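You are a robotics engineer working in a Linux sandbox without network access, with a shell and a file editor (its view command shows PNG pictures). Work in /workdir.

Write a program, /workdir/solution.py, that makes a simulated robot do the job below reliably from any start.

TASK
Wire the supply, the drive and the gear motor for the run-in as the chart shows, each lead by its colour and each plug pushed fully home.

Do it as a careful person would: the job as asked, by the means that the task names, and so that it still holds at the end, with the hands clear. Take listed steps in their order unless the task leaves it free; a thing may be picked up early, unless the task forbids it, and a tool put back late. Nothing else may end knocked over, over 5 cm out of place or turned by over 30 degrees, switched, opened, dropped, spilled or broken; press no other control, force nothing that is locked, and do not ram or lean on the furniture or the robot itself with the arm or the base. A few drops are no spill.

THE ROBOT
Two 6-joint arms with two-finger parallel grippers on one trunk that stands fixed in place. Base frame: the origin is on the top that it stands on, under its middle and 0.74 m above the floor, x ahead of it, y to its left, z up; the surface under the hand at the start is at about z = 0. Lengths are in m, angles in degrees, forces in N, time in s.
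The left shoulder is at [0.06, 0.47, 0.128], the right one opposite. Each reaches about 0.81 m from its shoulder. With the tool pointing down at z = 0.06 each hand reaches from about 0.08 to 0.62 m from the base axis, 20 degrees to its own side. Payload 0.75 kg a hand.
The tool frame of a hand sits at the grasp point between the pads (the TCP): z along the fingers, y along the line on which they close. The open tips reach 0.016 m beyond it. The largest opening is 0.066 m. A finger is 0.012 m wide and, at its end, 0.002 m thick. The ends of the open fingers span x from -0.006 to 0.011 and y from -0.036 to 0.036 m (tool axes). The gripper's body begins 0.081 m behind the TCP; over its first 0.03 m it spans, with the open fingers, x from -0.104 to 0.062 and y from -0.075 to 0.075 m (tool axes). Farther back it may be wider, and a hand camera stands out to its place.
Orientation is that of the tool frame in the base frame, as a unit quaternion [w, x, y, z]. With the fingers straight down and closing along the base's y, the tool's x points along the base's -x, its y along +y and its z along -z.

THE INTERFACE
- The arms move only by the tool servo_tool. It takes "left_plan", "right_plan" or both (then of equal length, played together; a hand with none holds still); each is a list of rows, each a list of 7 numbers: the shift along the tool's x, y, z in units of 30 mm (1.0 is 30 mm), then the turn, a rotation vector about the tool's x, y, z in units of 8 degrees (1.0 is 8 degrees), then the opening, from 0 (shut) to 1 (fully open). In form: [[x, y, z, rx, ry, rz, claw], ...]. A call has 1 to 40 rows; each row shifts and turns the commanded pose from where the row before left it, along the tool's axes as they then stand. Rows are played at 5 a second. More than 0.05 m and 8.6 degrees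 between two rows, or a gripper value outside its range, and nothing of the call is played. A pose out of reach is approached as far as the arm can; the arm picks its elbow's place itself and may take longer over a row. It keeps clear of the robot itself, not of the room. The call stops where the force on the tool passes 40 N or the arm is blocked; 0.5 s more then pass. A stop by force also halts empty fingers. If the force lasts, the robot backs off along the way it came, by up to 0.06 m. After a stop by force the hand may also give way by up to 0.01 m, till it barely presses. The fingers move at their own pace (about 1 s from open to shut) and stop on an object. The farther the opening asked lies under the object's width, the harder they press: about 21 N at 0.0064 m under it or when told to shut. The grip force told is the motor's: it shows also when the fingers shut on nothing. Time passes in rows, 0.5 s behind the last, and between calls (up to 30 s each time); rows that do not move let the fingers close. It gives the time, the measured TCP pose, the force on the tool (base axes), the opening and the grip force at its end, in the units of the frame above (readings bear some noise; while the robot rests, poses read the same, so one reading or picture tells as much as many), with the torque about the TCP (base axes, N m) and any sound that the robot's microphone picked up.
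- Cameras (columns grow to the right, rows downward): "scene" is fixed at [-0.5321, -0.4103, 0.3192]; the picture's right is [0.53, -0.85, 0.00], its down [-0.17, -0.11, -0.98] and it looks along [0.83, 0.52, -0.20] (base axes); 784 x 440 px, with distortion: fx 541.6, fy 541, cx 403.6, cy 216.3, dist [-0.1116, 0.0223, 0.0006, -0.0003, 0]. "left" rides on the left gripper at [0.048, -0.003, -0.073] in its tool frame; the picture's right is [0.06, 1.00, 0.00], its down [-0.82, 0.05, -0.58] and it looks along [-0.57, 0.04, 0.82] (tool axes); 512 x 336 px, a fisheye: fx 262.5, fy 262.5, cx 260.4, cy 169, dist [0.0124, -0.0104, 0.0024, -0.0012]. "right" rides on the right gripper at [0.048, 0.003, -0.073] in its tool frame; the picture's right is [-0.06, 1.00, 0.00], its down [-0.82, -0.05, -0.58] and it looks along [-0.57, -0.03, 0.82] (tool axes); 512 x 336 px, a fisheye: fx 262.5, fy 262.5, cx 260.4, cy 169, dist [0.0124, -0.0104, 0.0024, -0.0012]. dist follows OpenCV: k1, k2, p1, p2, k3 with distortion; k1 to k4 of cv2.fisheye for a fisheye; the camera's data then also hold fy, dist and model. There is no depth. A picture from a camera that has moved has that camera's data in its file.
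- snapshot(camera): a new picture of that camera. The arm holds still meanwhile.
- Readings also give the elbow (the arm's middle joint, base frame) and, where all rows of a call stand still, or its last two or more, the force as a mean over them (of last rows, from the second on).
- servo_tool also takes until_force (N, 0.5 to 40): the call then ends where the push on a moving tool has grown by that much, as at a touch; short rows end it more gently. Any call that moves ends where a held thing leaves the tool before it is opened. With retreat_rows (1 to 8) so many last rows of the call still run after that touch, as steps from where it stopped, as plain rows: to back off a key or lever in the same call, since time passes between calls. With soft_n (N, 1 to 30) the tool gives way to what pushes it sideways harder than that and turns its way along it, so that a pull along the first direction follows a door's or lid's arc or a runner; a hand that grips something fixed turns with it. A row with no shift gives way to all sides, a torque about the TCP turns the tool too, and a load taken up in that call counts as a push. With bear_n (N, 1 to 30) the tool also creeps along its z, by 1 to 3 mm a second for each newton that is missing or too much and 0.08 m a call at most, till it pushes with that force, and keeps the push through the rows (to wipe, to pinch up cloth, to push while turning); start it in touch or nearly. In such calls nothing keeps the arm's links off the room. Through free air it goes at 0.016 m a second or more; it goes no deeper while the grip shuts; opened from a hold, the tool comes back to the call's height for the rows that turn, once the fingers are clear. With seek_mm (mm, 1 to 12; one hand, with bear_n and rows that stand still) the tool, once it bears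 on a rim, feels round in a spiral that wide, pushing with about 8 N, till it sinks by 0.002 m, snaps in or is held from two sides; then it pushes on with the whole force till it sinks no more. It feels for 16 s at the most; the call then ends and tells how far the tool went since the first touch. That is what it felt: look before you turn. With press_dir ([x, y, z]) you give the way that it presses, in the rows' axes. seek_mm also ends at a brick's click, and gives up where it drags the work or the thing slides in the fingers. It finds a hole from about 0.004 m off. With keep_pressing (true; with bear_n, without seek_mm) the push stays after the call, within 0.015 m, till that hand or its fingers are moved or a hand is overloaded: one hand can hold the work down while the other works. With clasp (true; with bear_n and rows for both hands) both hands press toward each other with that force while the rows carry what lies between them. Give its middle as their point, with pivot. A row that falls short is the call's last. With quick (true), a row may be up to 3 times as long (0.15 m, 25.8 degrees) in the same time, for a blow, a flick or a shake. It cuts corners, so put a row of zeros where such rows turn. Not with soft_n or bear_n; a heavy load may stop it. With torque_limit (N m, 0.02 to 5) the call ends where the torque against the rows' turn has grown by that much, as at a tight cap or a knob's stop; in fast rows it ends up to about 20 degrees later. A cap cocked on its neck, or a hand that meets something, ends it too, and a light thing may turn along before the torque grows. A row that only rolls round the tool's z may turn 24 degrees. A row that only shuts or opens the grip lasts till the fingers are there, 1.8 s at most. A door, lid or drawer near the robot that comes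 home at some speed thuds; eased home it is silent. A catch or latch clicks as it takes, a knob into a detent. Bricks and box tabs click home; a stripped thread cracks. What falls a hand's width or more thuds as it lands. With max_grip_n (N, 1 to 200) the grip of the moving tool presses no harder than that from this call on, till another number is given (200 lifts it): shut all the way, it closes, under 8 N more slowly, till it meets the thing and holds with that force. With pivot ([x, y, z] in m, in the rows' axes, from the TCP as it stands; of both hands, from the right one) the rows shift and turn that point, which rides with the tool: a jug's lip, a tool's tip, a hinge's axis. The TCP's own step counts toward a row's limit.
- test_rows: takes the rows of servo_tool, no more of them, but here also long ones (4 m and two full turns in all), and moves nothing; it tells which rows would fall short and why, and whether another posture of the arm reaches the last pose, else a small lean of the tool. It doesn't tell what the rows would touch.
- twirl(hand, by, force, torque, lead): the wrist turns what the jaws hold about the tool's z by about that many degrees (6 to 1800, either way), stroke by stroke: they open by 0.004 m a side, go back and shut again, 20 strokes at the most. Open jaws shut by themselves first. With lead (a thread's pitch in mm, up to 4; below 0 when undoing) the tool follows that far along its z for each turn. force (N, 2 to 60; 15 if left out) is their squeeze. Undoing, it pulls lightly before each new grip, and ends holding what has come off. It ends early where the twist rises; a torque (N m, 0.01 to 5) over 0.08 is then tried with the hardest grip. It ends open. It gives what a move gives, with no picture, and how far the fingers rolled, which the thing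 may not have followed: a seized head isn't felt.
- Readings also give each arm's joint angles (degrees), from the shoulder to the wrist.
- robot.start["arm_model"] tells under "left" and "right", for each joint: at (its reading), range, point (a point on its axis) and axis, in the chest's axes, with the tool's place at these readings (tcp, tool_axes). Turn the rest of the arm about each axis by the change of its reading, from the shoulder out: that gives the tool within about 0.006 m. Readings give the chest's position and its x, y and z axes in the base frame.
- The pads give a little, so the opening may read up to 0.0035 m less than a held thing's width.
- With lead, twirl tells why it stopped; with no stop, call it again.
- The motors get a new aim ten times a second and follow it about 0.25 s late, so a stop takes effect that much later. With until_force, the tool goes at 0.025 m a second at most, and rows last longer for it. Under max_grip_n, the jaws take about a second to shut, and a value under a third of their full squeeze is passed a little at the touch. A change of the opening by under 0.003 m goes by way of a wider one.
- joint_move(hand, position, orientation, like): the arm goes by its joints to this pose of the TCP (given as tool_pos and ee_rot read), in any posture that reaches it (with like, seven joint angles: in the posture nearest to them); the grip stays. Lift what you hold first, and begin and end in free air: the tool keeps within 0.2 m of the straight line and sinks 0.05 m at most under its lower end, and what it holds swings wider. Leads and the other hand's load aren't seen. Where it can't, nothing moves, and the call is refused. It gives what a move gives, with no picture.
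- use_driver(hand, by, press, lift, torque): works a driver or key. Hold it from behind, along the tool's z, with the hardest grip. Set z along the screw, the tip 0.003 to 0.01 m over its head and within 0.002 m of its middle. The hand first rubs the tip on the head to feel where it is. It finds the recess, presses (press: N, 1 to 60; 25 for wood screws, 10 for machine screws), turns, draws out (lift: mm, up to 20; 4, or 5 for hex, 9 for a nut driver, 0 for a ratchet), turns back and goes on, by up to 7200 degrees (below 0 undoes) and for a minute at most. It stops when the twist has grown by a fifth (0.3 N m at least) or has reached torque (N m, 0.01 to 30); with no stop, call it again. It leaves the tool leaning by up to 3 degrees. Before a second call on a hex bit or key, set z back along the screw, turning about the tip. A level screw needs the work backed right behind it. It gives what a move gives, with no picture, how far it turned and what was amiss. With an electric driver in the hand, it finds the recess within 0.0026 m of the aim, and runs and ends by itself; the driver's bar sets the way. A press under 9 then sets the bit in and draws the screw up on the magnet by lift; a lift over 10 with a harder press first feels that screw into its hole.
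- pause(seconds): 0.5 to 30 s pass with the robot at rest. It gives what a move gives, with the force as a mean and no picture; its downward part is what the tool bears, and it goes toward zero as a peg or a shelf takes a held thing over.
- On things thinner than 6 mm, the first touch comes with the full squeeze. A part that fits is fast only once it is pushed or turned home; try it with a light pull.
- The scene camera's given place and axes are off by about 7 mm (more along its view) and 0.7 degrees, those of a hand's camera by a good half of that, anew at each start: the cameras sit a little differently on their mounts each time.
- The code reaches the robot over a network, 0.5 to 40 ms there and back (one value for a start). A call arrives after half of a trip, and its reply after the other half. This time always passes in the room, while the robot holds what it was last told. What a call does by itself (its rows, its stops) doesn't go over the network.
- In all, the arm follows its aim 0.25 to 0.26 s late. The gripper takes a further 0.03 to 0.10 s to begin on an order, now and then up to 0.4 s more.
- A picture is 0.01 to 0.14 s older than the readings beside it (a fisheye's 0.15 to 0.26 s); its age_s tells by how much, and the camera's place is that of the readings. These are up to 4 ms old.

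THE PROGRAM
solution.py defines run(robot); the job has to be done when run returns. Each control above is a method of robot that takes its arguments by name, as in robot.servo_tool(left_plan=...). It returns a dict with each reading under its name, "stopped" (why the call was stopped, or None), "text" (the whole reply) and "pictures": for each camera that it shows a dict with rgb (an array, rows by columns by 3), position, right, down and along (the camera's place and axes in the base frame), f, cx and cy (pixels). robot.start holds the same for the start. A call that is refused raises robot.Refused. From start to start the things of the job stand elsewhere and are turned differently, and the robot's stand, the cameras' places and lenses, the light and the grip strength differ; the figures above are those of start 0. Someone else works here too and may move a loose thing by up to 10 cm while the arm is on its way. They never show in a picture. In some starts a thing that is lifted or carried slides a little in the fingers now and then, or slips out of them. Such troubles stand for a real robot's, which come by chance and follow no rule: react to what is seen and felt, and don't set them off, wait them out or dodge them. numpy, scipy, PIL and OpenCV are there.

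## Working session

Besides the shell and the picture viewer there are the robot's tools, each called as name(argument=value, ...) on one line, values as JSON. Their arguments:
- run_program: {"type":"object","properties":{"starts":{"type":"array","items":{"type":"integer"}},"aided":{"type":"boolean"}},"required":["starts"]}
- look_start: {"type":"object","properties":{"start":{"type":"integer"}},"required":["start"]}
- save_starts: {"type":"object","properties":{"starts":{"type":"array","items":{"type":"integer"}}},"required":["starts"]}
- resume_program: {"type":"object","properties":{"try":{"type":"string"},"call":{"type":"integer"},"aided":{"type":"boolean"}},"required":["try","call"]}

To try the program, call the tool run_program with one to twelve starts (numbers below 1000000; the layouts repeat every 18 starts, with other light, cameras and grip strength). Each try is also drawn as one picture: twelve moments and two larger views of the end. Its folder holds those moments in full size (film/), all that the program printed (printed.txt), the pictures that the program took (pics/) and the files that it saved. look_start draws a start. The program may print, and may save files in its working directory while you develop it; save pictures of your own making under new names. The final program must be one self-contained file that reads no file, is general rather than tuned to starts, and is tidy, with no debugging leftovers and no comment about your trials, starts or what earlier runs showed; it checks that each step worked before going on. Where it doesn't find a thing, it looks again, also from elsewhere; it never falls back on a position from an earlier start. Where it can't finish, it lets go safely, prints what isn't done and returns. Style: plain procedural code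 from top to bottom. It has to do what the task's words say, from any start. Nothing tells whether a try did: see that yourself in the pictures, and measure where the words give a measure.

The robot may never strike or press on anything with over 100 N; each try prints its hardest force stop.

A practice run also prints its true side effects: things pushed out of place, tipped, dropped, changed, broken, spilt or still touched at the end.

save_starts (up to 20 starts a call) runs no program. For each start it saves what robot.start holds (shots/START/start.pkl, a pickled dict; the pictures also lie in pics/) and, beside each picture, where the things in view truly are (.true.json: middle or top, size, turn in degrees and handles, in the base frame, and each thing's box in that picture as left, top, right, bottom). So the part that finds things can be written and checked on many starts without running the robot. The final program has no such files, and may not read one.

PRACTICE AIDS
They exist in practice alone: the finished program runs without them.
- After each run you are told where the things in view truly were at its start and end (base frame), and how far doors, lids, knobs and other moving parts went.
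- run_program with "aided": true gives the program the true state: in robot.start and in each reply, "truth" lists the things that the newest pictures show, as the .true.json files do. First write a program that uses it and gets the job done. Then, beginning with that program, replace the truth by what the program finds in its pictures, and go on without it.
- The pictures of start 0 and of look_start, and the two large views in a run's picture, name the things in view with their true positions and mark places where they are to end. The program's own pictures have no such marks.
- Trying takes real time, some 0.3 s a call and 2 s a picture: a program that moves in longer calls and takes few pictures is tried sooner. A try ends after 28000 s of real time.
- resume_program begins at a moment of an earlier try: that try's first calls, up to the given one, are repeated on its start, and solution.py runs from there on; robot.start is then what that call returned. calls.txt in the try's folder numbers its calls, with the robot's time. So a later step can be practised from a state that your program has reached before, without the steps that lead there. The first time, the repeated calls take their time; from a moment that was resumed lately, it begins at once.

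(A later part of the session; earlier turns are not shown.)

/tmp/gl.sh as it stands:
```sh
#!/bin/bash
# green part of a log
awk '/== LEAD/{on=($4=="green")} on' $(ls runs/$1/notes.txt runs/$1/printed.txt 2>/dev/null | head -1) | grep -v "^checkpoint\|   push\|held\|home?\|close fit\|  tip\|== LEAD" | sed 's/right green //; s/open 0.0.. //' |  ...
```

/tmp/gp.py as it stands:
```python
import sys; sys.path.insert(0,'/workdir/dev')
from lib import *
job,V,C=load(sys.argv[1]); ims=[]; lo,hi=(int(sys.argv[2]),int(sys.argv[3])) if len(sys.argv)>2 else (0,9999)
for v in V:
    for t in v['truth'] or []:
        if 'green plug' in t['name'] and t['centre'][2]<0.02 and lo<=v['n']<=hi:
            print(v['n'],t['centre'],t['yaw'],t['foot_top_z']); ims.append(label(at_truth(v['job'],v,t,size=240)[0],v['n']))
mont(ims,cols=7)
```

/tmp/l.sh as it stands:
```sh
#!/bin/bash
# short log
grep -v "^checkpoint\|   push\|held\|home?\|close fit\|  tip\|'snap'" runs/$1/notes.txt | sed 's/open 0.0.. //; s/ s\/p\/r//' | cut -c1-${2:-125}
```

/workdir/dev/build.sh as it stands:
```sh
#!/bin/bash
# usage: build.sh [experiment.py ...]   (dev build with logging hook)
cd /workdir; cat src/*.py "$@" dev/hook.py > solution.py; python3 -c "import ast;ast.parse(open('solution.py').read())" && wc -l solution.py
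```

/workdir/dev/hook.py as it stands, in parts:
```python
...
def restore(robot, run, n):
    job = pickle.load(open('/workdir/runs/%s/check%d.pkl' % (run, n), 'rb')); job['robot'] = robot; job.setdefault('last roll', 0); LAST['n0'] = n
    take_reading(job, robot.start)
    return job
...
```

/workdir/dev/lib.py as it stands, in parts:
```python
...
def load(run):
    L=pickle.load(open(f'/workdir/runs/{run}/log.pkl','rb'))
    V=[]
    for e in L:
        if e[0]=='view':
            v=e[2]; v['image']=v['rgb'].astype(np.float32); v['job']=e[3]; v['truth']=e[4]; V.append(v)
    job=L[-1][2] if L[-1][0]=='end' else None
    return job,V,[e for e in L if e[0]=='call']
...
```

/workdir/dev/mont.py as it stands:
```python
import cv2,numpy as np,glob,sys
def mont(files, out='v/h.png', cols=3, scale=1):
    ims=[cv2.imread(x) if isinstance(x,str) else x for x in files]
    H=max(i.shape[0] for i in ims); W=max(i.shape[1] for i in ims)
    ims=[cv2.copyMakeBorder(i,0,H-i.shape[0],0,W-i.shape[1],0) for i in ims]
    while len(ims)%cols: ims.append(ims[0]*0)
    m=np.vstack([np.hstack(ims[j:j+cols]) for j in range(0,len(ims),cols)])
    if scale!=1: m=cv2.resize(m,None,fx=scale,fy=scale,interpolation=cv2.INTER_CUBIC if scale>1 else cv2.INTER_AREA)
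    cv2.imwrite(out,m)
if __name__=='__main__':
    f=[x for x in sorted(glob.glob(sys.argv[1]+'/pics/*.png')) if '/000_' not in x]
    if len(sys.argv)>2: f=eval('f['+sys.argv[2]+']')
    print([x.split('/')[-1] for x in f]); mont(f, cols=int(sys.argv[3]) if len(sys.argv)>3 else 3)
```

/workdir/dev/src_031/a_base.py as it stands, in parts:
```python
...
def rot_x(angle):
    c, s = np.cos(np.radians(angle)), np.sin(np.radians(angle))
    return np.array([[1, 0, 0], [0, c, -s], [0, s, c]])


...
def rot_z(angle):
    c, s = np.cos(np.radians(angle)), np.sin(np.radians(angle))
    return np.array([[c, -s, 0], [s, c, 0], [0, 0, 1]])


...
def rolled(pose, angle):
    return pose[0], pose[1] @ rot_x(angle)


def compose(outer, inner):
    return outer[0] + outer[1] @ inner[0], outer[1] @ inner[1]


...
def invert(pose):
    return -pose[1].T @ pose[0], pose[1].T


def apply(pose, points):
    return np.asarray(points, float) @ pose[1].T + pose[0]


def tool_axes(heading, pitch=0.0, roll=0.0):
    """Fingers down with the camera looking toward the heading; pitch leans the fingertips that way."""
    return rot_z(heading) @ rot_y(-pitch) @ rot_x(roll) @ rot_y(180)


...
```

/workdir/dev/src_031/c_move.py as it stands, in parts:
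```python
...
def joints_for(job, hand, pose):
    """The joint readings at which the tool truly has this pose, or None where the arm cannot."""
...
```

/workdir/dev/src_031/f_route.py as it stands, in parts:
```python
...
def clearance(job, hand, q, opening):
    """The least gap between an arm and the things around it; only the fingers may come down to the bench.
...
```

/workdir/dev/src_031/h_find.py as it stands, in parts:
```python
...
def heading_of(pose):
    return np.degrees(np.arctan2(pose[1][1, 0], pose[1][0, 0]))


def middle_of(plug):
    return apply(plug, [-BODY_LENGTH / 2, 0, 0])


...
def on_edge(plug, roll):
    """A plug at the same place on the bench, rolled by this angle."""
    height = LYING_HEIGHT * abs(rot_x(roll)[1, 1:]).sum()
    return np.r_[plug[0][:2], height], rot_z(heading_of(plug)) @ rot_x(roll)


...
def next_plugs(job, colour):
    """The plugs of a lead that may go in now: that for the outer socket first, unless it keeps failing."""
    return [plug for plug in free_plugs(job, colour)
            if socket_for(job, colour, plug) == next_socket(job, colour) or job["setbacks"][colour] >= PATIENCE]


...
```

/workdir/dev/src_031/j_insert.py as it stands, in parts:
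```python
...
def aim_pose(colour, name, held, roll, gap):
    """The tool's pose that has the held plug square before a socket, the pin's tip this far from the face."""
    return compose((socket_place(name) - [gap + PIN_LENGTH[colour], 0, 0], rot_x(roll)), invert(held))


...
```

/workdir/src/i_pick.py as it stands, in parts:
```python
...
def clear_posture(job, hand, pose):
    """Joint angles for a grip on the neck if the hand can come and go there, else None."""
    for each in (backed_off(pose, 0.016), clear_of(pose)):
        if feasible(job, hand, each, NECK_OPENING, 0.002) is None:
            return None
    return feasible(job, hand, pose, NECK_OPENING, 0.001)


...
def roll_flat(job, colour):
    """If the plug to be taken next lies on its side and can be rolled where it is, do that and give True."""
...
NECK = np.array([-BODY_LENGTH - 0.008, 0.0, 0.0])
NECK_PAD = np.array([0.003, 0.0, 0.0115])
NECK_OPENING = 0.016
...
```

```bash
cd /workdir; export OMP_NUM_THREADS=1; cat > /tmp/t.py <<'EOF'
import sys; sys.path.insert(0,'/workdir/dev')
from lib import *
def npose(plug, roll, pitch):
    axes = rot_z(heading_of(plug)) @ rot_x(roll) @ tool_axes(0, pitch)
    return apply(on_edge(plug, 0), NECK) - axes @ NECK_PAD, axes
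for run,n in (('029_start10',266),('029_start12',67),('029_start14',66),('032_start14',82)):
    job=pickle.load(open(f'runs/{run}/check{n}.pkl','rb'))
    p=on_edge(next_plugs(job,'green')[0],0); print(run,middle_of(p)[:2],round(heading_of(p)),job['plugged'])
    for pitch in (0,10,20,30):
        row=''
        for roll in (-47,-42,-36,-30,-24,24,30,36,42,47):
            pose=npose(p,roll,pitch); held=compose(invert(pose),rolled(p,90))
            if roll<0: held=compose(invert(pose),rolled(p,-90))
            a=clear_posture(job,'right',pose) is not None
            e=aim_pose('green','ENCODER',held,0,-0.012); q=joints_for(job,'right',e)
            row+=' %3d:%s/%-5s'%(roll,'Y' if a else '-','  x' if q is None else '%.0f'%(1000*clearance(job,'right',q,0.016)))
        print(pitch,row)
EOF
timeout 500 python3 /tmp/t.py; cat > dev/x8.py <<'EOF'


_send = send
def send(job, hand, aims, opening=None, rest=1):
    if opening == NECK_OPENING and not aims and job[hand]["opening"] < 0.01:
        job["robot"].pause(seconds=30); job["robot"].pause(seconds=30)
    return _send(job, hand, aims, opening, rest)


def run(robot):
    job = restore(robot, "029_start14", 66)
    job["last roll"] = -1
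    roll_flat(job, "green")
EOF
dev/build.sh dev/x8.py
```

```text
029_start10 [-0.134 -0.089] 109 ['24 V', '+', '0 V', '-', 'motor ENCODER']
0  -47:Y/9     -42:Y/0     -36:Y/-10   -30:Y/  x   -24:Y/  x    24:Y/  x    30:-/-23    36:-/-13    42:-/-3     47:-/5    
10  -47:Y/  x   -42:Y/  x   -36:Y/  x   -30:Y/  x   -24:Y/  x    24:-/  x    30:-/-17    36:-/-10    42:-/1      47:-/10   
20  -47:Y/  x   -42:Y/  x   -36:Y/  x   -30:Y/  x   -24:Y/  x    24:-/-26    30:-/-13    36:-/-0     42:-/10     47:-/17   
30  -47:-/29    -42:-/  x   -36:-/  x   -30:-/  x   -24:-/  x    24:Y/-4     30:-/2      36:-/11     42:-/21     47:-/27   
029_start12 [-0.124 -0.1  ] 83 ['motor ENCODER']
0  -47:Y/9     -42:Y/0     -36:Y/-10   -30:Y/-20   -24:Y/  x    24:Y/  x    30:-/  x    36:-/-13    42:-/-3     47:-/5    
10  -47:Y/14    -42:Y/  x   -36:Y/  x   -30:Y/  x   -24:Y/  x    24:Y/  x    30:Y/-17    36:-/-6     42:-/4      47:-/11   
20  -47:Y/  x   -42:Y/  x   -36:Y/  x   -30:Y/  x   -24:Y/  x    24:Y/-26    30:-/-13    36:-/-0     42:-/11     47:-/20   
30  -47:-/  x   -42:Y/  x   -36:Y/  x   -30:Y/  x   -24:Y/  x    24:Y/-4     30:Y/2      36:-/11     42:-/21     47:-/29   
029_start14 [-0.126 -0.116] 87 ['motor ENCODER']
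0  -47:-/9     -42:-/0     -36:Y/-10   -30:Y/  x   -24:Y/  x    24:Y/  x    30:Y/  x    36:-/  x    42:-/-3     47:-/5    
10  -47:Y/  x   -42:Y/  x   -36:Y/  x   -30:Y/  x   -24:Y/  x    24:Y/  x    30:-/  x    36:-/-6     42:-/4      47:-/11   
20  -47:Y/  x   -42:Y/  x   -36:Y/  x   -30:Y/  x   -24:Y/  x    24:Y/  x    30:-/  x    36:-/-0     42:-/11     47:-/20   
30  -47:-/29    -42:Y/  x   -36:Y/  x   -30:Y/  x   -24:Y/  x    24:Y/-4     30:-/2      36:-/11     42:-/21     47:-/29   
032_start14 [-0.095 -0.001] 89 ['motor ENCODER']
0  -47:-/9     -42:-/0     -36:-/-10   -30:-/  x   -24:-/  x    24:-/  x    30:-/  x    36:-/  x    42:-/-3     47:-/5    
10  -47:-/  x   -42:-/  x   -36:-/  x   -30:-/  x   -24:Y/  x    24:-/  x    30:-/  x    36:-/-6     42:-/4      47:-/11   
20  -47:-/  x   -42:-/  x   -36:-/  x   -30:-/  x   -24:Y/  x    24:-/  x    30:-/  x    36:-/-0     42:-/11     47:-/20   
30  -47:-/29    -42:-/  x   -36:Y/  x   -30:Y/  x   -24:Y/  x    24:-/-4     30:-/2      36:-/11     42:-/21     47:-/29   
1981 solution.py
```

resume_program(try="029_start14", call=66, aided=true)

```text
start 14: the program ran to its end; ended at 238 s after 17 calls; force stops 0; side effects: none; picture: runs/034_start14/film.png
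truly, at the start (base frame, m): red lead middle [0.146, 0.179, 0.003]; red plug middle [0.13, 0.358, 0.008], turned 5.0 degrees; red plug middle [0.163, 0.0, 0.008], turned -175.0 degrees; black lead middle [0.186, 0.069, 0.003]; black plug middle [0.174, 0.249, 0.008], turned 4.0 degrees; black plug middle [0.197, -0.111, 0.008], turned -176.0 degrees; orange lead middle [0.133, -0.001, 0.003]; orange plug middle [0.13, 0.177, 0.008], turned 1.0 degrees; orange plug middle [0.136, -0.179, 0.008], turned -179.0 degrees; green lead middle [0.049, -0.031, 0.003]; green plug middle [0.035, 0.148, 0.008], turned 5.0 degrees; green plug middle [0.063, -0.21, 0.008], turned -175.0 degrees; wiring chart middle [0.535, -0.019, 0.142], turned -103.0 degrees
truly, at the end (base frame, m): red lead middle [0.146, 0.179, 0.003]; red plug middle [0.13, 0.358, 0.008], turned 5.0 degrees; red plug middle [0.163, 0.0, 0.008], turned -175.0 degrees; black lead middle [0.186, 0.069, 0.003]; black plug middle [0.174, 0.249, 0.008], turned 4.0 degrees; black plug middle [0.197, -0.111, 0.008], turned -176.0 degrees; orange lead middle [0.133, -0.001, 0.003]; orange plug middle [0.13, 0.177, 0.008], turned 1.0 degrees; orange plug middle [0.136, -0.179, 0.008], turned -179.0 degrees; green lead middle [0.12, -0.183, 0.019]; green plug middle [0.065, -0.026, 0.008], turned 45.0 degrees; green plug middle [0.221, -0.278, 0.048], turned -91.0 degrees
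cpu 2 s, robot time 237.6, calls 17
```

```bash
cd /workdir; /tmp/l.sh 034_start14; python3 /tmp/gp.py 034_start14; dev/build.sh
```

```text
[69] ROLL right [-0.124 -0.114] 88 -90 [ 88.  -0. -33.] [-0.151 -0.03   0.016] [99. -0. 44.]
[73] neck 0.0067 [-2.67  0.32  7.57]
[83] now [([-0.169, -0.018], 104, -90, 1.0)]
2 [0.11, -0.122, 0.008] 127.0 [0.0, 0.016]
17 [0.065, -0.026, 0.008] 45.0 [0.0, 0.016]
1968 solution.py
```

run_program(starts=[10,12,13,14,17], aided=true)

```text
start 10: the program ran to its end; ended at 1001 s after 609 calls; force stops 1, the hardest at 40 N; side effects: none; picture: runs/035_start10/film.png
truly, at the start (base frame, m): red lead middle [0.121, 0.058, 0.003]; red plug middle [0.125, 0.238, 0.008], turned -1.0 degrees; red plug middle [0.117, -0.122, 0.008], turned 179.0 degrees; black lead middle [0.19, -0.01, 0.004]; black plug middle [0.165, 0.167, 0.008], turned 6.0 degrees; black plug middle [0.194, -0.187, 0.008], turned 173.0 degrees; orange lead middle [0.2, -0.145, 0.003]; orange plug middle [0.215, 0.029, 0.008], turned -13.0 degrees; orange plug middle [0.205, -0.321, 0.008], turned -179.0 degrees; green lead middle [0.064, 0.002, 0.003]; green plug middle [0.066, 0.181, 0.008], turned -1.0 degrees; green plug middle [0.062, -0.178, 0.008], turned 179.0 degrees; wiring chart middle [0.471, -0.059, 0.142], turned -99.0 degrees
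truly, at the end (base frame, m): red lead middle [0.143, 0.131, 0.028]; red plug middle [0.222, 0.24, 0.048], turned -90.0 degrees; red plug middle [0.222, 0.022, 0.048], turned -90.0 degrees; black lead middle [0.143, 0.077, 0.031]; black plug middle [0.222, 0.14, 0.048], turned -90.0 degrees; black plug middle [0.222, -0.03, 0.048], turned -90.0 degrees; orange lead middle [0.165, -0.172, 0.036]; orange plug middle [0.219, -0.086, 0.049], turned -93.0 degrees; orange plug middle [0.22, -0.27, 0.048], turned -56.0 degrees; green lead middle [0.141, -0.245, 0.03]; green plug middle [0.221, -0.142, 0.048], turned 90.0 degrees; green plug middle [0.221, -0.327, 0.048], turned -91.0 degrees
cpu 102 s, robot time 1000.8, calls 609

start 12: the program ran to its end; ended at 578 s after 320 calls; force stops 0; side effects: none; picture: runs/035_start12/film.png
truly, at the start (base frame, m): red lead middle [0.139, 0.082, 0.003]; red plug middle [0.181, 0.257, 0.008], turned -14.0 degrees; red plug middle [0.097, -0.094, 0.008], turned 167.0 degrees; black lead middle [0.196, -0.06, 0.003]; black plug middle [0.208, 0.12, 0.008], turned -4.0 degrees; black plug middle [0.183, -0.239, 0.008], turned 176.0 degrees; orange lead middle [0.161, -0.078, 0.003]; orange plug middle [0.223, 0.081, 0.008], turned -36.0 degrees; orange plug middle [0.147, -0.254, 0.008], turned -180.0 degrees; green lead middle [0.071, -0.101, 0.003]; green plug middle [0.055, 0.078, 0.008], turned 5.0 degrees; green plug middle [0.087, -0.279, 0.008], turned -175.0 degrees; wiring chart middle [0.499, -0.151, 0.142], turned -78.0 degrees
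truly, at the end (base frame, m): red lead middle [0.148, 0.142, 0.023]; red plug middle [0.222, 0.24, 0.048], turned -90.0 degrees; red plug middle [0.222, 0.022, 0.048], turned -90.0 degrees; black lead middle [0.17, 0.043, 0.042]; black plug middle [0.222, 0.14, 0.048], turned -90.0 degrees; black plug middle [0.222, -0.03, 0.048], turned 90.0 degrees; orange lead middle [0.136, -0.172, 0.028]; orange plug middle [0.219, -0.086, 0.049], turned -88.0 degrees; orange plug middle [0.22, -0.27, 0.048], turned -90.0 degrees; green lead middle [0.135, -0.228, 0.033]; green plug middle [0.221, -0.142, 0.048], turned -90.0 degrees; green plug middle [0.222, -0.328, 0.048], turned -90.0 degrees
cpu 77 s, robot time 577.6, calls 320

start 13: the program ran to its end; ended at 667 s after 365 calls; force stops 0; side effects: none; picture: runs/035_start13/film.png
truly, at the start (base frame, m): red lead middle [0.111, 0.007, 0.003]; red plug middle [0.103, 0.187, 0.008], turned 3.0 degrees; red plug middle [0.122, -0.173, 0.008], turned -177.0 degrees; black lead middle [0.194, -0.067, 0.003]; black plug middle [0.18, 0.113, 0.008], turned 4.0 degrees; black plug middle [0.207, -0.246, 0.008], turned -176.0 degrees; orange lead middle [0.132, -0.068, 0.003]; orange plug middle [0.125, 0.109, 0.008], turned 2.0 degrees; orange plug middle [0.138, -0.246, 0.008], turned -178.0 degrees; green lead middle [0.047, -0.008, 0.003]; green plug middle [0.026, 0.17, 0.008], turned 7.0 degrees; green plug middle [0.068, -0.186, 0.008], turned -173.0 degrees; wiring chart middle [0.512, -0.003, 0.142], turned -84.0 degrees
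truly, at the end (base frame, m): red lead middle [0.142, 0.135, 0.032]; red plug middle [0.222, 0.24, 0.048], turned -90.0 degrees; red plug middle [0.222, 0.022, 0.048], turned -90.0 degrees; black lead middle [0.135, 0.055, 0.022]; black plug middle [0.222, 0.14, 0.048], turned -90.0 degrees; black plug middle [0.222, -0.03, 0.048], turned -90.0 degrees; orange lead middle [0.134, -0.179, 0.03]; orange plug middle [0.22, -0.086, 0.048], turned 124.0 degrees; orange plug middle [0.22, -0.27, 0.048], turned -89.0 degrees; green lead middle [0.154, -0.238, 0.026]; green plug middle [0.221, -0.142, 0.048], turned -90.0 degrees; green plug middle [0.222, -0.328, 0.048], turned -90.0 degrees
cpu 77 s, robot time 667.2, calls 365

start 14: the program ran to its end; ended at 877 s after 497 calls; force stops 0; side effects: none; picture: runs/035_start14/film.png
truly, at the start (base frame, m): red lead middle [0.146, 0.179, 0.003]; red plug middle [0.13, 0.358, 0.008], turned 5.0 degrees; red plug middle [0.163, 0.0, 0.008], turned -175.0 degrees; black lead middle [0.186, 0.069, 0.003]; black plug middle [0.174, 0.249, 0.008], turned 4.0 degrees; black plug middle [0.197, -0.111, 0.008], turned -176.0 degrees; orange lead middle [0.133, -0.001, 0.003]; orange plug middle [0.13, 0.177, 0.008], turned 1.0 degrees; orange plug middle [0.136, -0.179, 0.008], turned -179.0 degrees; green lead middle [0.049, -0.031, 0.003]; green plug middle [0.035, 0.148, 0.008], turned 5.0 degrees; green plug middle [0.063, -0.21, 0.008], turned -175.0 degrees; wiring chart middle [0.535, -0.019, 0.142], turned -103.0 degrees
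truly, at the end (base frame, m): red lead middle [0.142, 0.188, 0.034]; red plug middle [0.222, 0.29, 0.048], turned -90.0 degrees; red plug middle [0.222, 0.072, 0.048], turned -90.0 degrees; black lead middle [0.132, 0.099, 0.038]; black plug middle [0.222, 0.19, 0.048], turned 90.0 degrees; black plug middle [0.222, 0.02, 0.048], turned 92.0 degrees; orange lead middle [0.16, -0.111, 0.024]; orange plug middle [0.219, -0.036, 0.047], turned 87.0 degrees; orange plug middle [0.22, -0.22, 0.048], turned -90.0 degrees; green lead middle [0.135, -0.178, 0.029]; green plug middle [0.221, -0.092, 0.048], turned -90.0 degrees; green plug middle [0.221, -0.278, 0.048], turned -90.0 degrees
cpu 91 s, robot time 876.8, calls 497

start 17: the program ran to its end; ended at 613 s after 350 calls; force stops 0; side effects: none; picture: runs/035_start17/film.png
truly, at the start (base frame, m): red lead middle [0.051, 0.037, 0.003]; red plug middle [0.114, 0.206, 0.008], turned -20.0 degrees; red plug middle [-0.01, -0.132, 0.008], turned 160.0 degrees; black lead middle [0.202, 0.019, 0.003]; black plug middle [0.199, 0.196, 0.008], turned -3.0 degrees; black plug middle [0.164, -0.144, 0.008], turned 146.0 degrees; orange lead middle [0.198, -0.106, 0.004]; orange plug middle [0.221, 0.071, 0.008], turned -7.0 degrees; orange plug middle [0.18, -0.283, 0.008], turned 177.0 degrees; green lead middle [0.054, -0.114, 0.003]; green plug middle [0.067, 0.065, 0.008], turned -3.0 degrees; green plug middle [0.041, -0.293, 0.008], turned 177.0 degrees; wiring chart middle [0.529, -0.001, 0.142], turned -74.0 degrees
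truly, at the end (base frame, m): red lead middle [0.141, 0.187, 0.034]; red plug middle [0.222, 0.29, 0.048], turned -90.0 degrees; red plug middle [0.222, 0.072, 0.048], turned -90.0 degrees; black lead middle [0.153, 0.115, 0.022]; black plug middle [0.222, 0.19, 0.048], turned -91.0 degrees; black plug middle [0.222, 0.019, 0.048], turned -90.0 degrees; orange lead middle [0.141, -0.114, 0.023]; orange plug middle [0.219, -0.036, 0.049], turned -91.0 degrees; orange plug middle [0.22, -0.22, 0.048], turned -90.0 degrees; green lead middle [0.136, -0.177, 0.028]; green plug middle [0.221, -0.092, 0.048], turned -90.0 degrees; green plug middle [0.221, -0.278, 0.048], turned -90.0 degrees
cpu 72 s, robot time 612.9, calls 350
```

```bash
cd /workdir; rm -rf dev/src_035; cp -r src dev/src_035; for s in 10 12 13 14 17; do echo "## $s"; /tmp/gl.sh 035_start$s | grep -v "shut\|snap\|lay down\|survey\|neck"; done
```

```text
## 10
[158] GRIP right orange None cable [-0.03  -0.246] 90 s/p/r 0 0 -20 cost 3.1
[168] GRIP right orange None cable [-0.03  -0.218] 90 s/p/r 0 0 -20 cost 3.4
   !! call 174 stopped in row 1 (right hand): the force on the tool passed its limit at 40 N (the readings are from after the
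[177] GRIP motor ENCODER body [-0.174 -0.118] -91 s/p/r 16 25 -5 cost 1.8
[185] pull [-0.1725 -0.1169] to [-0.07  -0.269  0.215] -78 end [-0.1704  0.2385] -> [-0.1312 -0.0057] 104
[189]    lost, or no room to push
[212] GRIP motor ENCODER body [-0.093 -0.117] -25 s/p/r 0 25 0 cost 0.3
[214] not there [([-0.093, -0.117], -25, -90, 1.0), ([-0.166, -0.006], 113, 0, 0.9)]
[217] ROLL right [-0.097 -0.115] -23 -90 [157.   0. -22.] [-0.126 -0.12   0.016] [149.  -0.  44.]
[229] now [([-0.166, -0.006], 113, 0, 0.9), ([-0.113, -0.15], -41, -78, 0.83)]
[232] ROLL right [-0.111 -0.151] -40 -90 [140.   0.  44.] [-0.135 -0.14   0.016] [140.   0. -44.]
[244] now [([-0.166, -0.006], 113, 0, 0.9), ([-0.105, -0.143], -30, -90, 0.84)]
[247] ROLL right [-0.104 -0.143] -30 -90 [150.   0. -44.] [-0.128 -0.134  0.016] [147.  -0.  44.]
[259] now [([-0.166, -0.006], 113, 0, 0.9), ([-0.116, -0.166], -42, -90, 0.82)]
[259] GRIP ENCODER body [-0.166 -0.006] 113 s/p/r 0 19 0 cost 0.0
[261] not there [([-0.16, -0.007], 93, -90, 0.91), ([-0.116, -0.166], -42, -90, 0.82)]
[263] GRIP ENCODER body [-0.161 -0.005] 93 s/p/r 0 19 0 cost 0.7
[271] pull [-0.1603 -0.0056] to [-0.1   -0.063  0.09 ] 78 end [-0.1165 -0.1664] -> [-0.1165 -0.1664] -51
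[294] GRIP motor ENCODER body [-0.102 -0.159] -71 s/p/r 0 25 0 cost 0.3
[296] not there [([-0.102, -0.161], -69, -90, 1.0)]
[299] ROLL right [-0.102 -0.158] -68 -90 [112.  -0.  11.] [-0.15  -0.192  0.016] [ 97.   0. -44.]
[311] now [([-0.149, -0.221], -75, 0, 0.9)]
[311] GRIP motor ENCODER body [-0.149 -0.221] -75 s/p/r 0 25 -5 cost 0.7
## 12
[36] GRIP motor ENCODER body [-0.148 -0.219] -87 s/p/r 0 25 -5 cost 0.7
[44] pull [-0.1474 -0.22  ] to [-0.1   -0.309  0.14 ] -78 end [-0.1798  0.1353] -> [-0.1608  0.0075] 100
[66] GRIP ENCODER body [-0.159  0.011] 98 s/p/r 0 19 0 cost 0.0
## 13
[36] GRIP motor ENCODER body [-0.168 -0.127] -83 s/p/r 8 25 -5 cost 1.3
[44] pull [-0.1672 -0.125 ] to [-0.07  -0.369  0.115] -78 end [-0.208   0.2272] -> [-0.1504 -0.0455] 105
[65] GRIP ENCODER body [-0.152 -0.045] 108 s/p/r 0 19 0 cost 0.0
## 14
[36] GRIP motor ENCODER body [-0.173 -0.199] -86 s/p/r 8 25 -5 cost 1.3
[44] pull [-0.1718 -0.1969] to [-0.1   -0.329  0.09 ] -78 end [-0.1998  0.1552] -> [-0.174   0.0049] 103
[77] GRIP None cable [-0.164 -0.042] 90 s/p/r 180 0 -10 cost 4.0
[91] GRIP ENCODER body [-0.117  0.008] 88 s/p/r 0 19 0 cost 1.6
[93] not there [([-0.116, 0.006], 84, -20, 0.9)]
[93] GRIP None cable [-0.118 -0.03 ] 90 s/p/r 0 0 0 cost 3.4
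[107] GRIP ENCODER body [-0.091  0.007] 79 s/p/r 0 19 0 cost 2.2
[109] not there [([-0.092, 0.008], 78, 40, 0.9)]
[112] ROLL right [-0.092  0.008] 78 -51 [ 78.   0. -11.] [-0.139  0.001  0.017] [93.  0. 33.]
[124] now [([-0.145, 0.019], 95, 0, 0.98)]
[124] GRIP ENCODER body [-0.145  0.019] 95 s/p/r 0 14 18 cost 3.3
## 17
[160] GRIP motor ENCODER body [-0.195 -0.282] -97 s/p/r 8 25 -11 cost 2.1
[169] pull [-0.1948 -0.2825] to [-0.1   -0.329  0.09 ] -78 end [-0.1689  0.0733] -> [-0.1634  0.007 ] 100
[193] GRIP None cable [-0.152 -0.04 ] 90 s/p/r 0 0 0 cost 3.8
[207] GRIP ENCODER body [-0.12   0.002] 86 s/p/r 0 19 0 cost 2.3
[209] not there [([-0.119, 0.001], 85, -18, 0.91)]
[209] GRIP None cable [-0.12 -0.02] 90 s/p/r 0 0 0 cost 3.4
[217] GRIP None cable [-0.122 -0.038] 80 s/p/r 0 0 0 cost 3.5
[272] GRIP ENCODER body [-0.106 -0.032] 52 s/p/r 0 19 0 cost 0.0
```

```bash
cd /workdir; ls; ls dev dev/src; wc -l dev/src/*; cat dev/build.sh; cat dev/hook.py; ls runs | tail -20
```

```text
dev
pics
runs
shots
solution.py
src
start0
v
dev:
an6.py
an7.py
ba0.py
ba1.pkl
ba1.py
ba2.py
ba3.py
base.py
build.sh
cal_0.pkl
cal_009_start0.pkl
cal_009_start3.pkl
cal_009_start5.pkl
cal_1.pkl
cal_2.pkl
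cam.py
discs0.py
e1.py
e2.py
e3.py
e4.py
e5.py
e6.py
edge.py
fake.py
hook.py
job5_0.pkl
job5_1.pkl
job5_2.pkl
joint.py
joint2.py
kin.py
layouts.pkl
layouts.py
leash.py
lib.py
lin.pkl
mont.py
plan_test.py
recal_all.py
selfcol.py
src_021
src_022
src_024
src_025
src_029
src_031
src_035
steps.py
sub.py
t_bench.py
t_cal.py
t_plug.py
t_shape.py
t_shape2.py
t_z.py
wire.py
x1.py
x2.py
x3.py
x4.py
x5.py
x6.py
x7.py
x8.py
xlib.py
#!/bin/bash
# usage: build.sh [experiment.py ...]   (dev build with logging hook)
cd /workdir; cat src/*.py "$@" dev/hook.py > solution.py; python3 -c "import ast;ast.parse(open('solution.py').read())" && wc -l solution.py


# ---- dev only
import pickle, time, traceback
np.set_printoptions(precision=4, suppress=True, linewidth=200)
LOG = []
LAST = {}
class Proxy:
    def __init__(s, robot):
        s.r = robot; s.start = robot.start; s.Refused = robot.Refused; s.n = 0
    def __getattr__(s, name):
        f = getattr(s.r, name)
        def call(**kw):
            s.n += 1
            r = f(**kw)
            if r.get('truth'): LAST['truth'] = r['truth']
            if 'time' in r: LAST['time'] = r['time']
            if name != 'snapshot':
                LAST['reply'] = r
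                if name != 'test_rows': LAST['moved'] = s.n
                LOG.append(('call', s.n, name, kw, {k: v for k, v in r.items() if k not in ('pictures', 'truth')}))
                odd = [k for k in r if 'reach' in k or 'sound' in k or 'hear' in k]
                if r.get('stopped') or odd: say('   !! call', s.n + LAST.get('n0', 0), r.get('stopped'), [(k, r[k]) for k in odd])
            LAST['n'] = s.n
            return r
        return call
_look = look
import copy
NOTES = []
def say(*a): NOTES.append(' '.join(str(x) for x in a))
def note(*a): say('[%s]' % (LAST.get('n', 0) + LAST.get('n0', 0)), *a)
def show_held(pose):
    pose = compose((np.zeros(3), tool_axes(0)), pose)
    return (pose[0] * 1000).round(1), Rotation.from_matrix(pose[1]).as_euler('ZYX', degrees=True).round(1)
def show_grip(g):
    return g['hand'], g['colour'], g['socket'], 'cable' if g['cable'] else 'body', g['spot'][0][:2].round(3), round(heading_of(g['spot'])), 's/p/r', g['swing'], g['pitch'], g['roll'], 'open %.3f cost %.1f' % (g['opening'], g['cost'])
def state(job, full=False):
    st = {k: copy.deepcopy(v) for k, v in job.items() if k not in ('robot', 'views', 'map', *HANDS)}
    st['views'] = []
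    if full: st['map'] = {c: m.astype(np.float32) for c, m in job['map'].items()}
    for h in HANDS: st[h] = {k: (bool(v) if k == 'fingers' else copy.deepcopy(v)) for k, v in job[h].items()}
    return st
def look(job, hand):
    LAST['truth'] = None
    v = _look(job, hand)
    v['n'] = LAST['n']
    LOG.append(('view', LAST['n'], v, state(job), LAST['truth']))
    LAST['job'] = job
    return v
def checkpoint(job, **extra):
    st = state(job, True); st.update(extra)
    n = LAST.get('moved', 0) + LAST.get('n0', 0)
    pickle.dump(st, open('check%d.pkl' % n, 'wb')); say('checkpoint', n)
def restore(robot, run, n):
    job = pickle.load(open('/workdir/runs/%s/check%d.pkl' % (run, n), 'rb')); job['robot'] = robot; job.setdefault('last roll', 0); LAST['n0'] = n
    take_reading(job, robot.start)
    return job
def dump():
    open('notes.txt', 'w').write('\n'.join(NOTES) + '\n')
    out = [(e[0], e[1], {k: x for k, x in e[2].items() if k not in ('image', 'open')}, *e[3:]) if e[0] == 'view' else e for e in LOG]
    if 'job' in LAST: out.append(('end', LAST['n'], state(LAST['job'])))
    pickle.dump(out, open('log.pkl', 'wb'))
_run = run
def run(robot):
    t = time.process_time()
    try:
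        _run(Proxy(robot))
    except Exception:
        print(traceback.format_exc()[-1500:])
    finally:
        dump(); print('cpu %.0f s, robot time %s, calls %s' % (time.process_time() - t, LAST.get('time'), LAST.get('n')))
025_start16
025_start17
026_start12
027_start12
028_start12
029_start10
029_start12
029_start13
029_start14
029_start17
030_start14
031_start14
032_start14
033_start14
034_start14
035_start10
035_start12
035_start13
035_start14
035_start17ls: cannot access 'dev/src': No such file or directory
wc: 'dev/src/*': No such file or directory
```

```bash
cd /workdir; cat dev/src/a_base.py dev/src/b_bench.py
```

```text
cat: dev/src/a_base.py: No such file or directory
cat: dev/src/b_bench.py: No such file or directory
```

```bash
cd /workdir; wc -l src/*; cat src/a_base.py src/b_bench.py
```

```text
  218 src/a_base.py
   59 src/b_bench.py
  122 src/c_move.py
  175 src/d_calib.py
   98 src/e_plug.py
  174 src/f_route.py
   69 src/g_start.py
  286 src/h_find.py
  375 src/i_pick.py
  199 src/j_insert.py
  122 src/k_run.py
 1897 total
"""Wire the supply, the drive and the gear motor with the four coloured leads.

Lengths are in metres and angles in degrees.  The bench frame has its origin on the bench under the middle of the
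drive's face, x into the faces, y to the left along them and z up.  A pose is a pair (position, rotation matrix).
"""
import itertools

import cv2
import numpy as np
from scipy import ndimage
from scipy.spatial.transform import Rotation

HANDS = ("left", "right")
SIDE = {"left": 1.0, "right": -1.0}
COLOURS = ("red", "black", "orange", "green")

# The three faces stand in one plane; each socket is a coloured disc at this place along it.
SOCKETS = {
    "24 V": ("red", 0.299), "12 V": ("red", 0.249), "0 V": ("black", 0.199),
    "+": ("red", 0.081), "-": ("black", 0.029), "MOTOR": ("orange", -0.027), "ENCODER": ("green", -0.083),
    "motor POWER": ("orange", -0.211), "motor ENCODER": ("green", -0.269),
}
SOCKET_HEIGHT = 0.048
DISC_RADIUS = 0.0135

# The arm: shoulder, elbow offset, link lengths and joint ranges.
SHOULDER = np.array([0.06, 0.47, 0.1283])
ELBOW = np.array([0.05956, 0.0, 0.3])
FOREARM = 0.3
HAND_LENGTH = 0.2
JOINT_LOW = np.array([-172.0, -100.0, 8.0, -120.0, 12.0, -172.5])
JOINT_HIGH = np.array([172.0, 67.0, 174.0, 120.0, 122.0, 172.5])
FULL_OPENING = 0.066
TIP_REACH = 0.016


# ---------------------------------------------------------------- geometry

def unit(v):
    v = np.asarray(v, float)
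    return v / (np.linalg.norm(v, axis=-1, keepdims=True) + 1e-12)


def wrap(angle):
    return (angle + 180.0) % 360.0 - 180.0


def ramp(value, zero, one):
    return np.clip((value - zero) / (one - zero), 0.0, 1.0)


def rot_x(angle):
    c, s = np.cos(np.radians(angle)), np.sin(np.radians(angle))
    return np.array([[1, 0, 0], [0, c, -s], [0, s, c]])


def rot_y(angle):
    c, s = np.cos(np.radians(angle)), np.sin(np.radians(angle))
    return np.array([[c, 0, s], [0, 1, 0], [-s, 0, c]])


def rot_z(angle):
    c, s = np.cos(np.radians(angle)), np.sin(np.radians(angle))
    return np.array([[c, -s, 0], [s, c, 0], [0, 0, 1]])


def turn(vector):
    return cv2.Rodrigues(np.radians(np.asarray(vector, float)))[0]


def turn_of(matrix):
    return Rotation.from_matrix(matrix).as_rotvec(degrees=True)


def rolled(pose, angle):
    return pose[0], pose[1] @ rot_x(angle)


def compose(outer, inner):
    return outer[0] + outer[1] @ inner[0], outer[1] @ inner[1]


def moved(pose, shift):
    return pose[0] + shift, pose[1]


def invert(pose):
    return -pose[1].T @ pose[0], pose[1].T


def apply(pose, points):
    return np.asarray(points, float) @ pose[1].T + pose[0]


def tool_axes(heading, pitch=0.0, roll=0.0):
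    """Fingers down with the camera looking toward the heading; pitch leans the fingertips that way."""
    return rot_z(heading) @ rot_y(-pitch) @ rot_x(roll) @ rot_y(180)


def tool_angles(axes):
    heading, pitch, roll = Rotation.from_matrix(axes @ rot_y(180)).as_euler("ZYX", degrees=True)
    return np.array([heading, -pitch, roll])


def least_squares(residual, start, centre, spread, rounds=4):
    """Robust Gauss-Newton fit of residuals (in standard deviations) with a normal prior on the parameters."""
    x = np.array(start, float)
    for done in range(rounds):
        error = residual(x)
        slope = np.array([(residual(x + step) - error) / 1e-3 for step in np.diag(spread) * 1e-3]).T
        scale = max(2.0, 2.0 * np.median(abs(error))) if len(error) else 1.0
        weighted = slope / (1.0 + (error / scale) ** 2)[:, None] if done else slope
        x -= spread * np.linalg.solve(weighted.T @ slope + np.eye(len(x)), weighted.T @ error + (x - centre) / spread)
    return x


# ---------------------------------------------------------------- kinematics

def shoulder(hand):
    return SHOULDER * [1, SIDE[hand], 1]


def arm_chain(hand, q):
    """Elbow, wrist and tool pose at these joint angles."""
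    upper = rot_z(-SIDE[hand] * q[0]) @ rot_y(q[1])
    fore = upper @ rot_y(q[2] - 90)
    axes = fore @ rot_x(-SIDE[hand] * q[3]) @ rot_y(q[4]) @ rot_x(-SIDE[hand] * q[5]) @ rot_y(90)
    elbow = shoulder(hand) + upper @ ELBOW
    wrist = elbow + FOREARM * fore[:, 0]
    return elbow, wrist, (wrist + HAND_LENGTH * axes[:, 2], axes)


def forward(hand, q):
    return arm_chain(hand, q)[2]


def inverse(hand, pose):
    """Joint angles (elbow up) for a tool pose, or None beyond the arm's length."""
    to_wrist = pose[0] - HAND_LENGTH * pose[1][:, 2] - shoulder(hand)
    out, span, upper = np.hypot(*to_wrist[:2]), np.linalg.norm(to_wrist), np.linalg.norm(ELBOW)
    if not 0.05 < span < upper + FOREARM - 1e-4:
        return None
    swing = np.degrees(np.arctan2(to_wrist[1], to_wrist[0]))
    rise = np.arctan2(to_wrist[2], out) + np.arccos((upper ** 2 + span ** 2 - FOREARM ** 2) / (2 * upper * span))
    lean = 90 - np.degrees(rise + np.arctan2(ELBOW[0], ELBOW[2]))
    droop = np.degrees(np.arctan2(upper * np.sin(rise) - to_wrist[2], out - upper * np.cos(rise)))
    m = (rot_z(swing) @ rot_y(droop)).T @ pose[1] @ rot_y(-90)
    twist, bend, roll = np.degrees([np.arctan2(m[1, 0], -m[2, 0]), np.arccos(np.clip(m[0, 0], -1, 1)),
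                                    np.arctan2(m[0, 1], m[0, 2])])
    return np.array([-SIDE[hand] * swing, lean, droop - lean + 90, -SIDE[hand] * twist, bend, -SIDE[hand] * roll])


def jacobian(hand, q):
    """Shift (m) and turn (degrees) of the tool for a degree of each joint."""
    p, axes = forward(hand, q)
    poses = [forward(hand, q + step) for step in np.eye(6) * 1e-3]
    return np.array([np.r_[a - p, turn_of(b @ axes.T)] for a, b in poses]).T / 1e-3


# ---------------------------------------------------------------- pictures

def given_camera(picture):
    u, _, vt = np.linalg.svd(np.array([picture["right"], picture["down"], picture["along"]]).T)
    return np.array(picture["position"], float), u @ vt


def lens(picture, slope):
    """Distance from the picture's middle, in focal lengths, of a ray this many radians off the axis."""
    k = picture["dist"]
    if picture["model"] == "fisheye":
        return slope * np.polyval([k[3], k[2], k[1], k[0], 1.0], slope ** 2)
    r = np.tan(np.minimum(slope, 1.0))
    return r * np.polyval([k[4], k[1], k[0], 1.0], r ** 2)


def project(picture, points):
    """Pixels of points given in the camera's frame."""
    across = np.hypot(points[..., 0], points[..., 1]) + 1e-12
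    scale = lens(picture, np.arctan2(across, points[..., 2])) / across
    return points[..., :2] * scale[..., None] * [picture["f"], picture["fy"]] + [picture["cx"], picture["cy"]]


def rays(picture, pixels):
    flat = (np.asarray(pixels, float) - [picture["cx"], picture["cy"]]) / [picture["f"], picture["fy"]]
    slopes = np.linspace(0, 1.5 if picture["model"] == "fisheye" else 1.0, 600)
    slope = np.interp(np.linalg.norm(flat, axis=-1), lens(picture, slopes), slopes)[..., None]
    return np.concatenate([unit(flat) * np.sin(slope), np.cos(slope)], axis=-1)


def on_level(picture, camera, pixels, height):
    ray = rays(picture, pixels) @ camera[1].T
    return camera[0] + ray * ((height - camera[0][2]) / np.minimum(ray[..., 2:], -1e-3))


def sample(image, pixels):
    if image.ndim == 3:
        return np.stack([sample(image[..., k], pixels) for k in range(image.shape[2])], axis=-1)
    return ndimage.map_coordinates(image, [pixels[..., 1], pixels[..., 0]], output=float, order=1, mode="nearest")


def inside(picture, pixels, margin):
    rows, columns = picture["rgb"].shape[:2]
    return np.all((pixels >= margin) & (pixels <= [columns - 1 - margin, rows - 1 - margin]), axis=-1)


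def likeness(rgb, colour):
    """How much (0 to 1) each colour value looks like the named colour."""
    r, g, b = np.moveaxis(np.asarray(rgb, np.float32), -1, 0)
    hue = (g - b) / (np.maximum(r - np.minimum(g, b), 0) + 5)
    if colour == "red":
        return ramp((r - np.maximum(g, b)) / (r + 10), 0.2, 0.42) * ramp(hue, 0.24, 0.14)
    if colour == "orange":
        return ramp((r - b) / (r + 10), 0.3, 0.5) * ramp(hue, 0.15, 0.25) * ramp(hue, 0.62, 0.52)
    if colour == "green":
        return ramp((g - r) / (g + 10), 0.22, 0.38) * ramp((g - b) / (g + 10), 0.04, 0.18)
    if colour == "blue":
        return ramp((b - r) / (b + 10), 0.17, 0.3) * ramp((b - g) / (b + 10), 0.0, 0.1)
    return ramp(np.maximum(np.maximum(r, g), b), 70, 40)


# ---------------------------------------------------------------- finding the sockets

def socket_place(name):
    return np.array([0.0, SOCKETS[name][1], SOCKET_HEIGHT])


def bench_pose(place):
    return np.array([place[0], place[1], 0.0]), rot_z(place[2])


def blobs(picture, colour):
    """Middles of the small compact patches of a colour."""
    mask = ndimage.binary_fill_holes(likeness(picture["rgb"], colour) > 0.4).astype(np.uint8)
    _, _, stats, middles = cv2.connectedComponentsWithStats(mask)
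    size, longest = stats[:, cv2.CC_STAT_AREA], stats[:, 2:4].max(axis=1)
    return middles[(size >= 6) & (longest < 60) & (size > 0.15 * longest ** 2)]


def find_bench(picture):
    """Rough (x, y, turn) of the row of sockets from one picture, or None."""
    camera = given_camera(picture)
    names = [name for name in SOCKETS if SOCKETS[name][0] != "black"]
    places = np.array([socket_place(name) for name in names])
    pixels = {colour: blobs(picture, colour) for colour in ("red", "orange", "green")}
    seen = []
    for k, name in enumerate(names):
        for pixel in pixels[SOCKETS[name][0]]:
            spot = on_level(picture, camera, pixel, SOCKET_HEIGHT)
            if np.hypot(*spot[:2]) < 0.9:
                seen.append((k, pixel, spot))
    best = (3.0, None)
    for (i, _, a), (j, _, b) in itertools.combinations(seen, 2):
        apart = places[i, 1] - places[j, 1]
        if apart < 0.1 or abs(np.linalg.norm(a - b) / apart - 1) > 0.15:
            continue
        along = (a - b) / apart
        expected = project(picture, apply(invert(camera), a + np.outer(places[:, 1] - places[i, 1], along)))
        matches = {}
        for k, pixel, _ in seen:
            miss = np.linalg.norm(pixel - expected[k]) / picture["f"] * np.linalg.norm(a - camera[0])
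            if miss < matches.get(k, (0.009,))[0]:
                matches[k] = (miss, pixel)
        score = sum(1 - 0.5 * miss / 0.009 for miss, _ in matches.values())
        place = np.r_[(a - places[i, 1] * along)[:2], np.degrees(np.arctan2(-along[0], along[1]))]
        if score > best[0] and apply(invert(bench_pose(place)), camera[0])[0] < -0.03:
            best = (score, place, matches)
    if best[1] is None:
        return None
    _, place, matches = best

    def residual(x):
        view = camera[0] + x[3:6], turn(x[6:]) @ camera[1]
        expected = project(picture, apply(compose(invert(view), bench_pose(x)), places[list(matches)]))
        return (expected - [pixel for _, pixel in matches.values()]).ravel()

    start = np.r_[place, np.zeros(6)]
    return least_squares(residual, start, start, np.r_[0.1, 0.1, 10, [0.005] * 3, [0.7] * 3])[:3]
```

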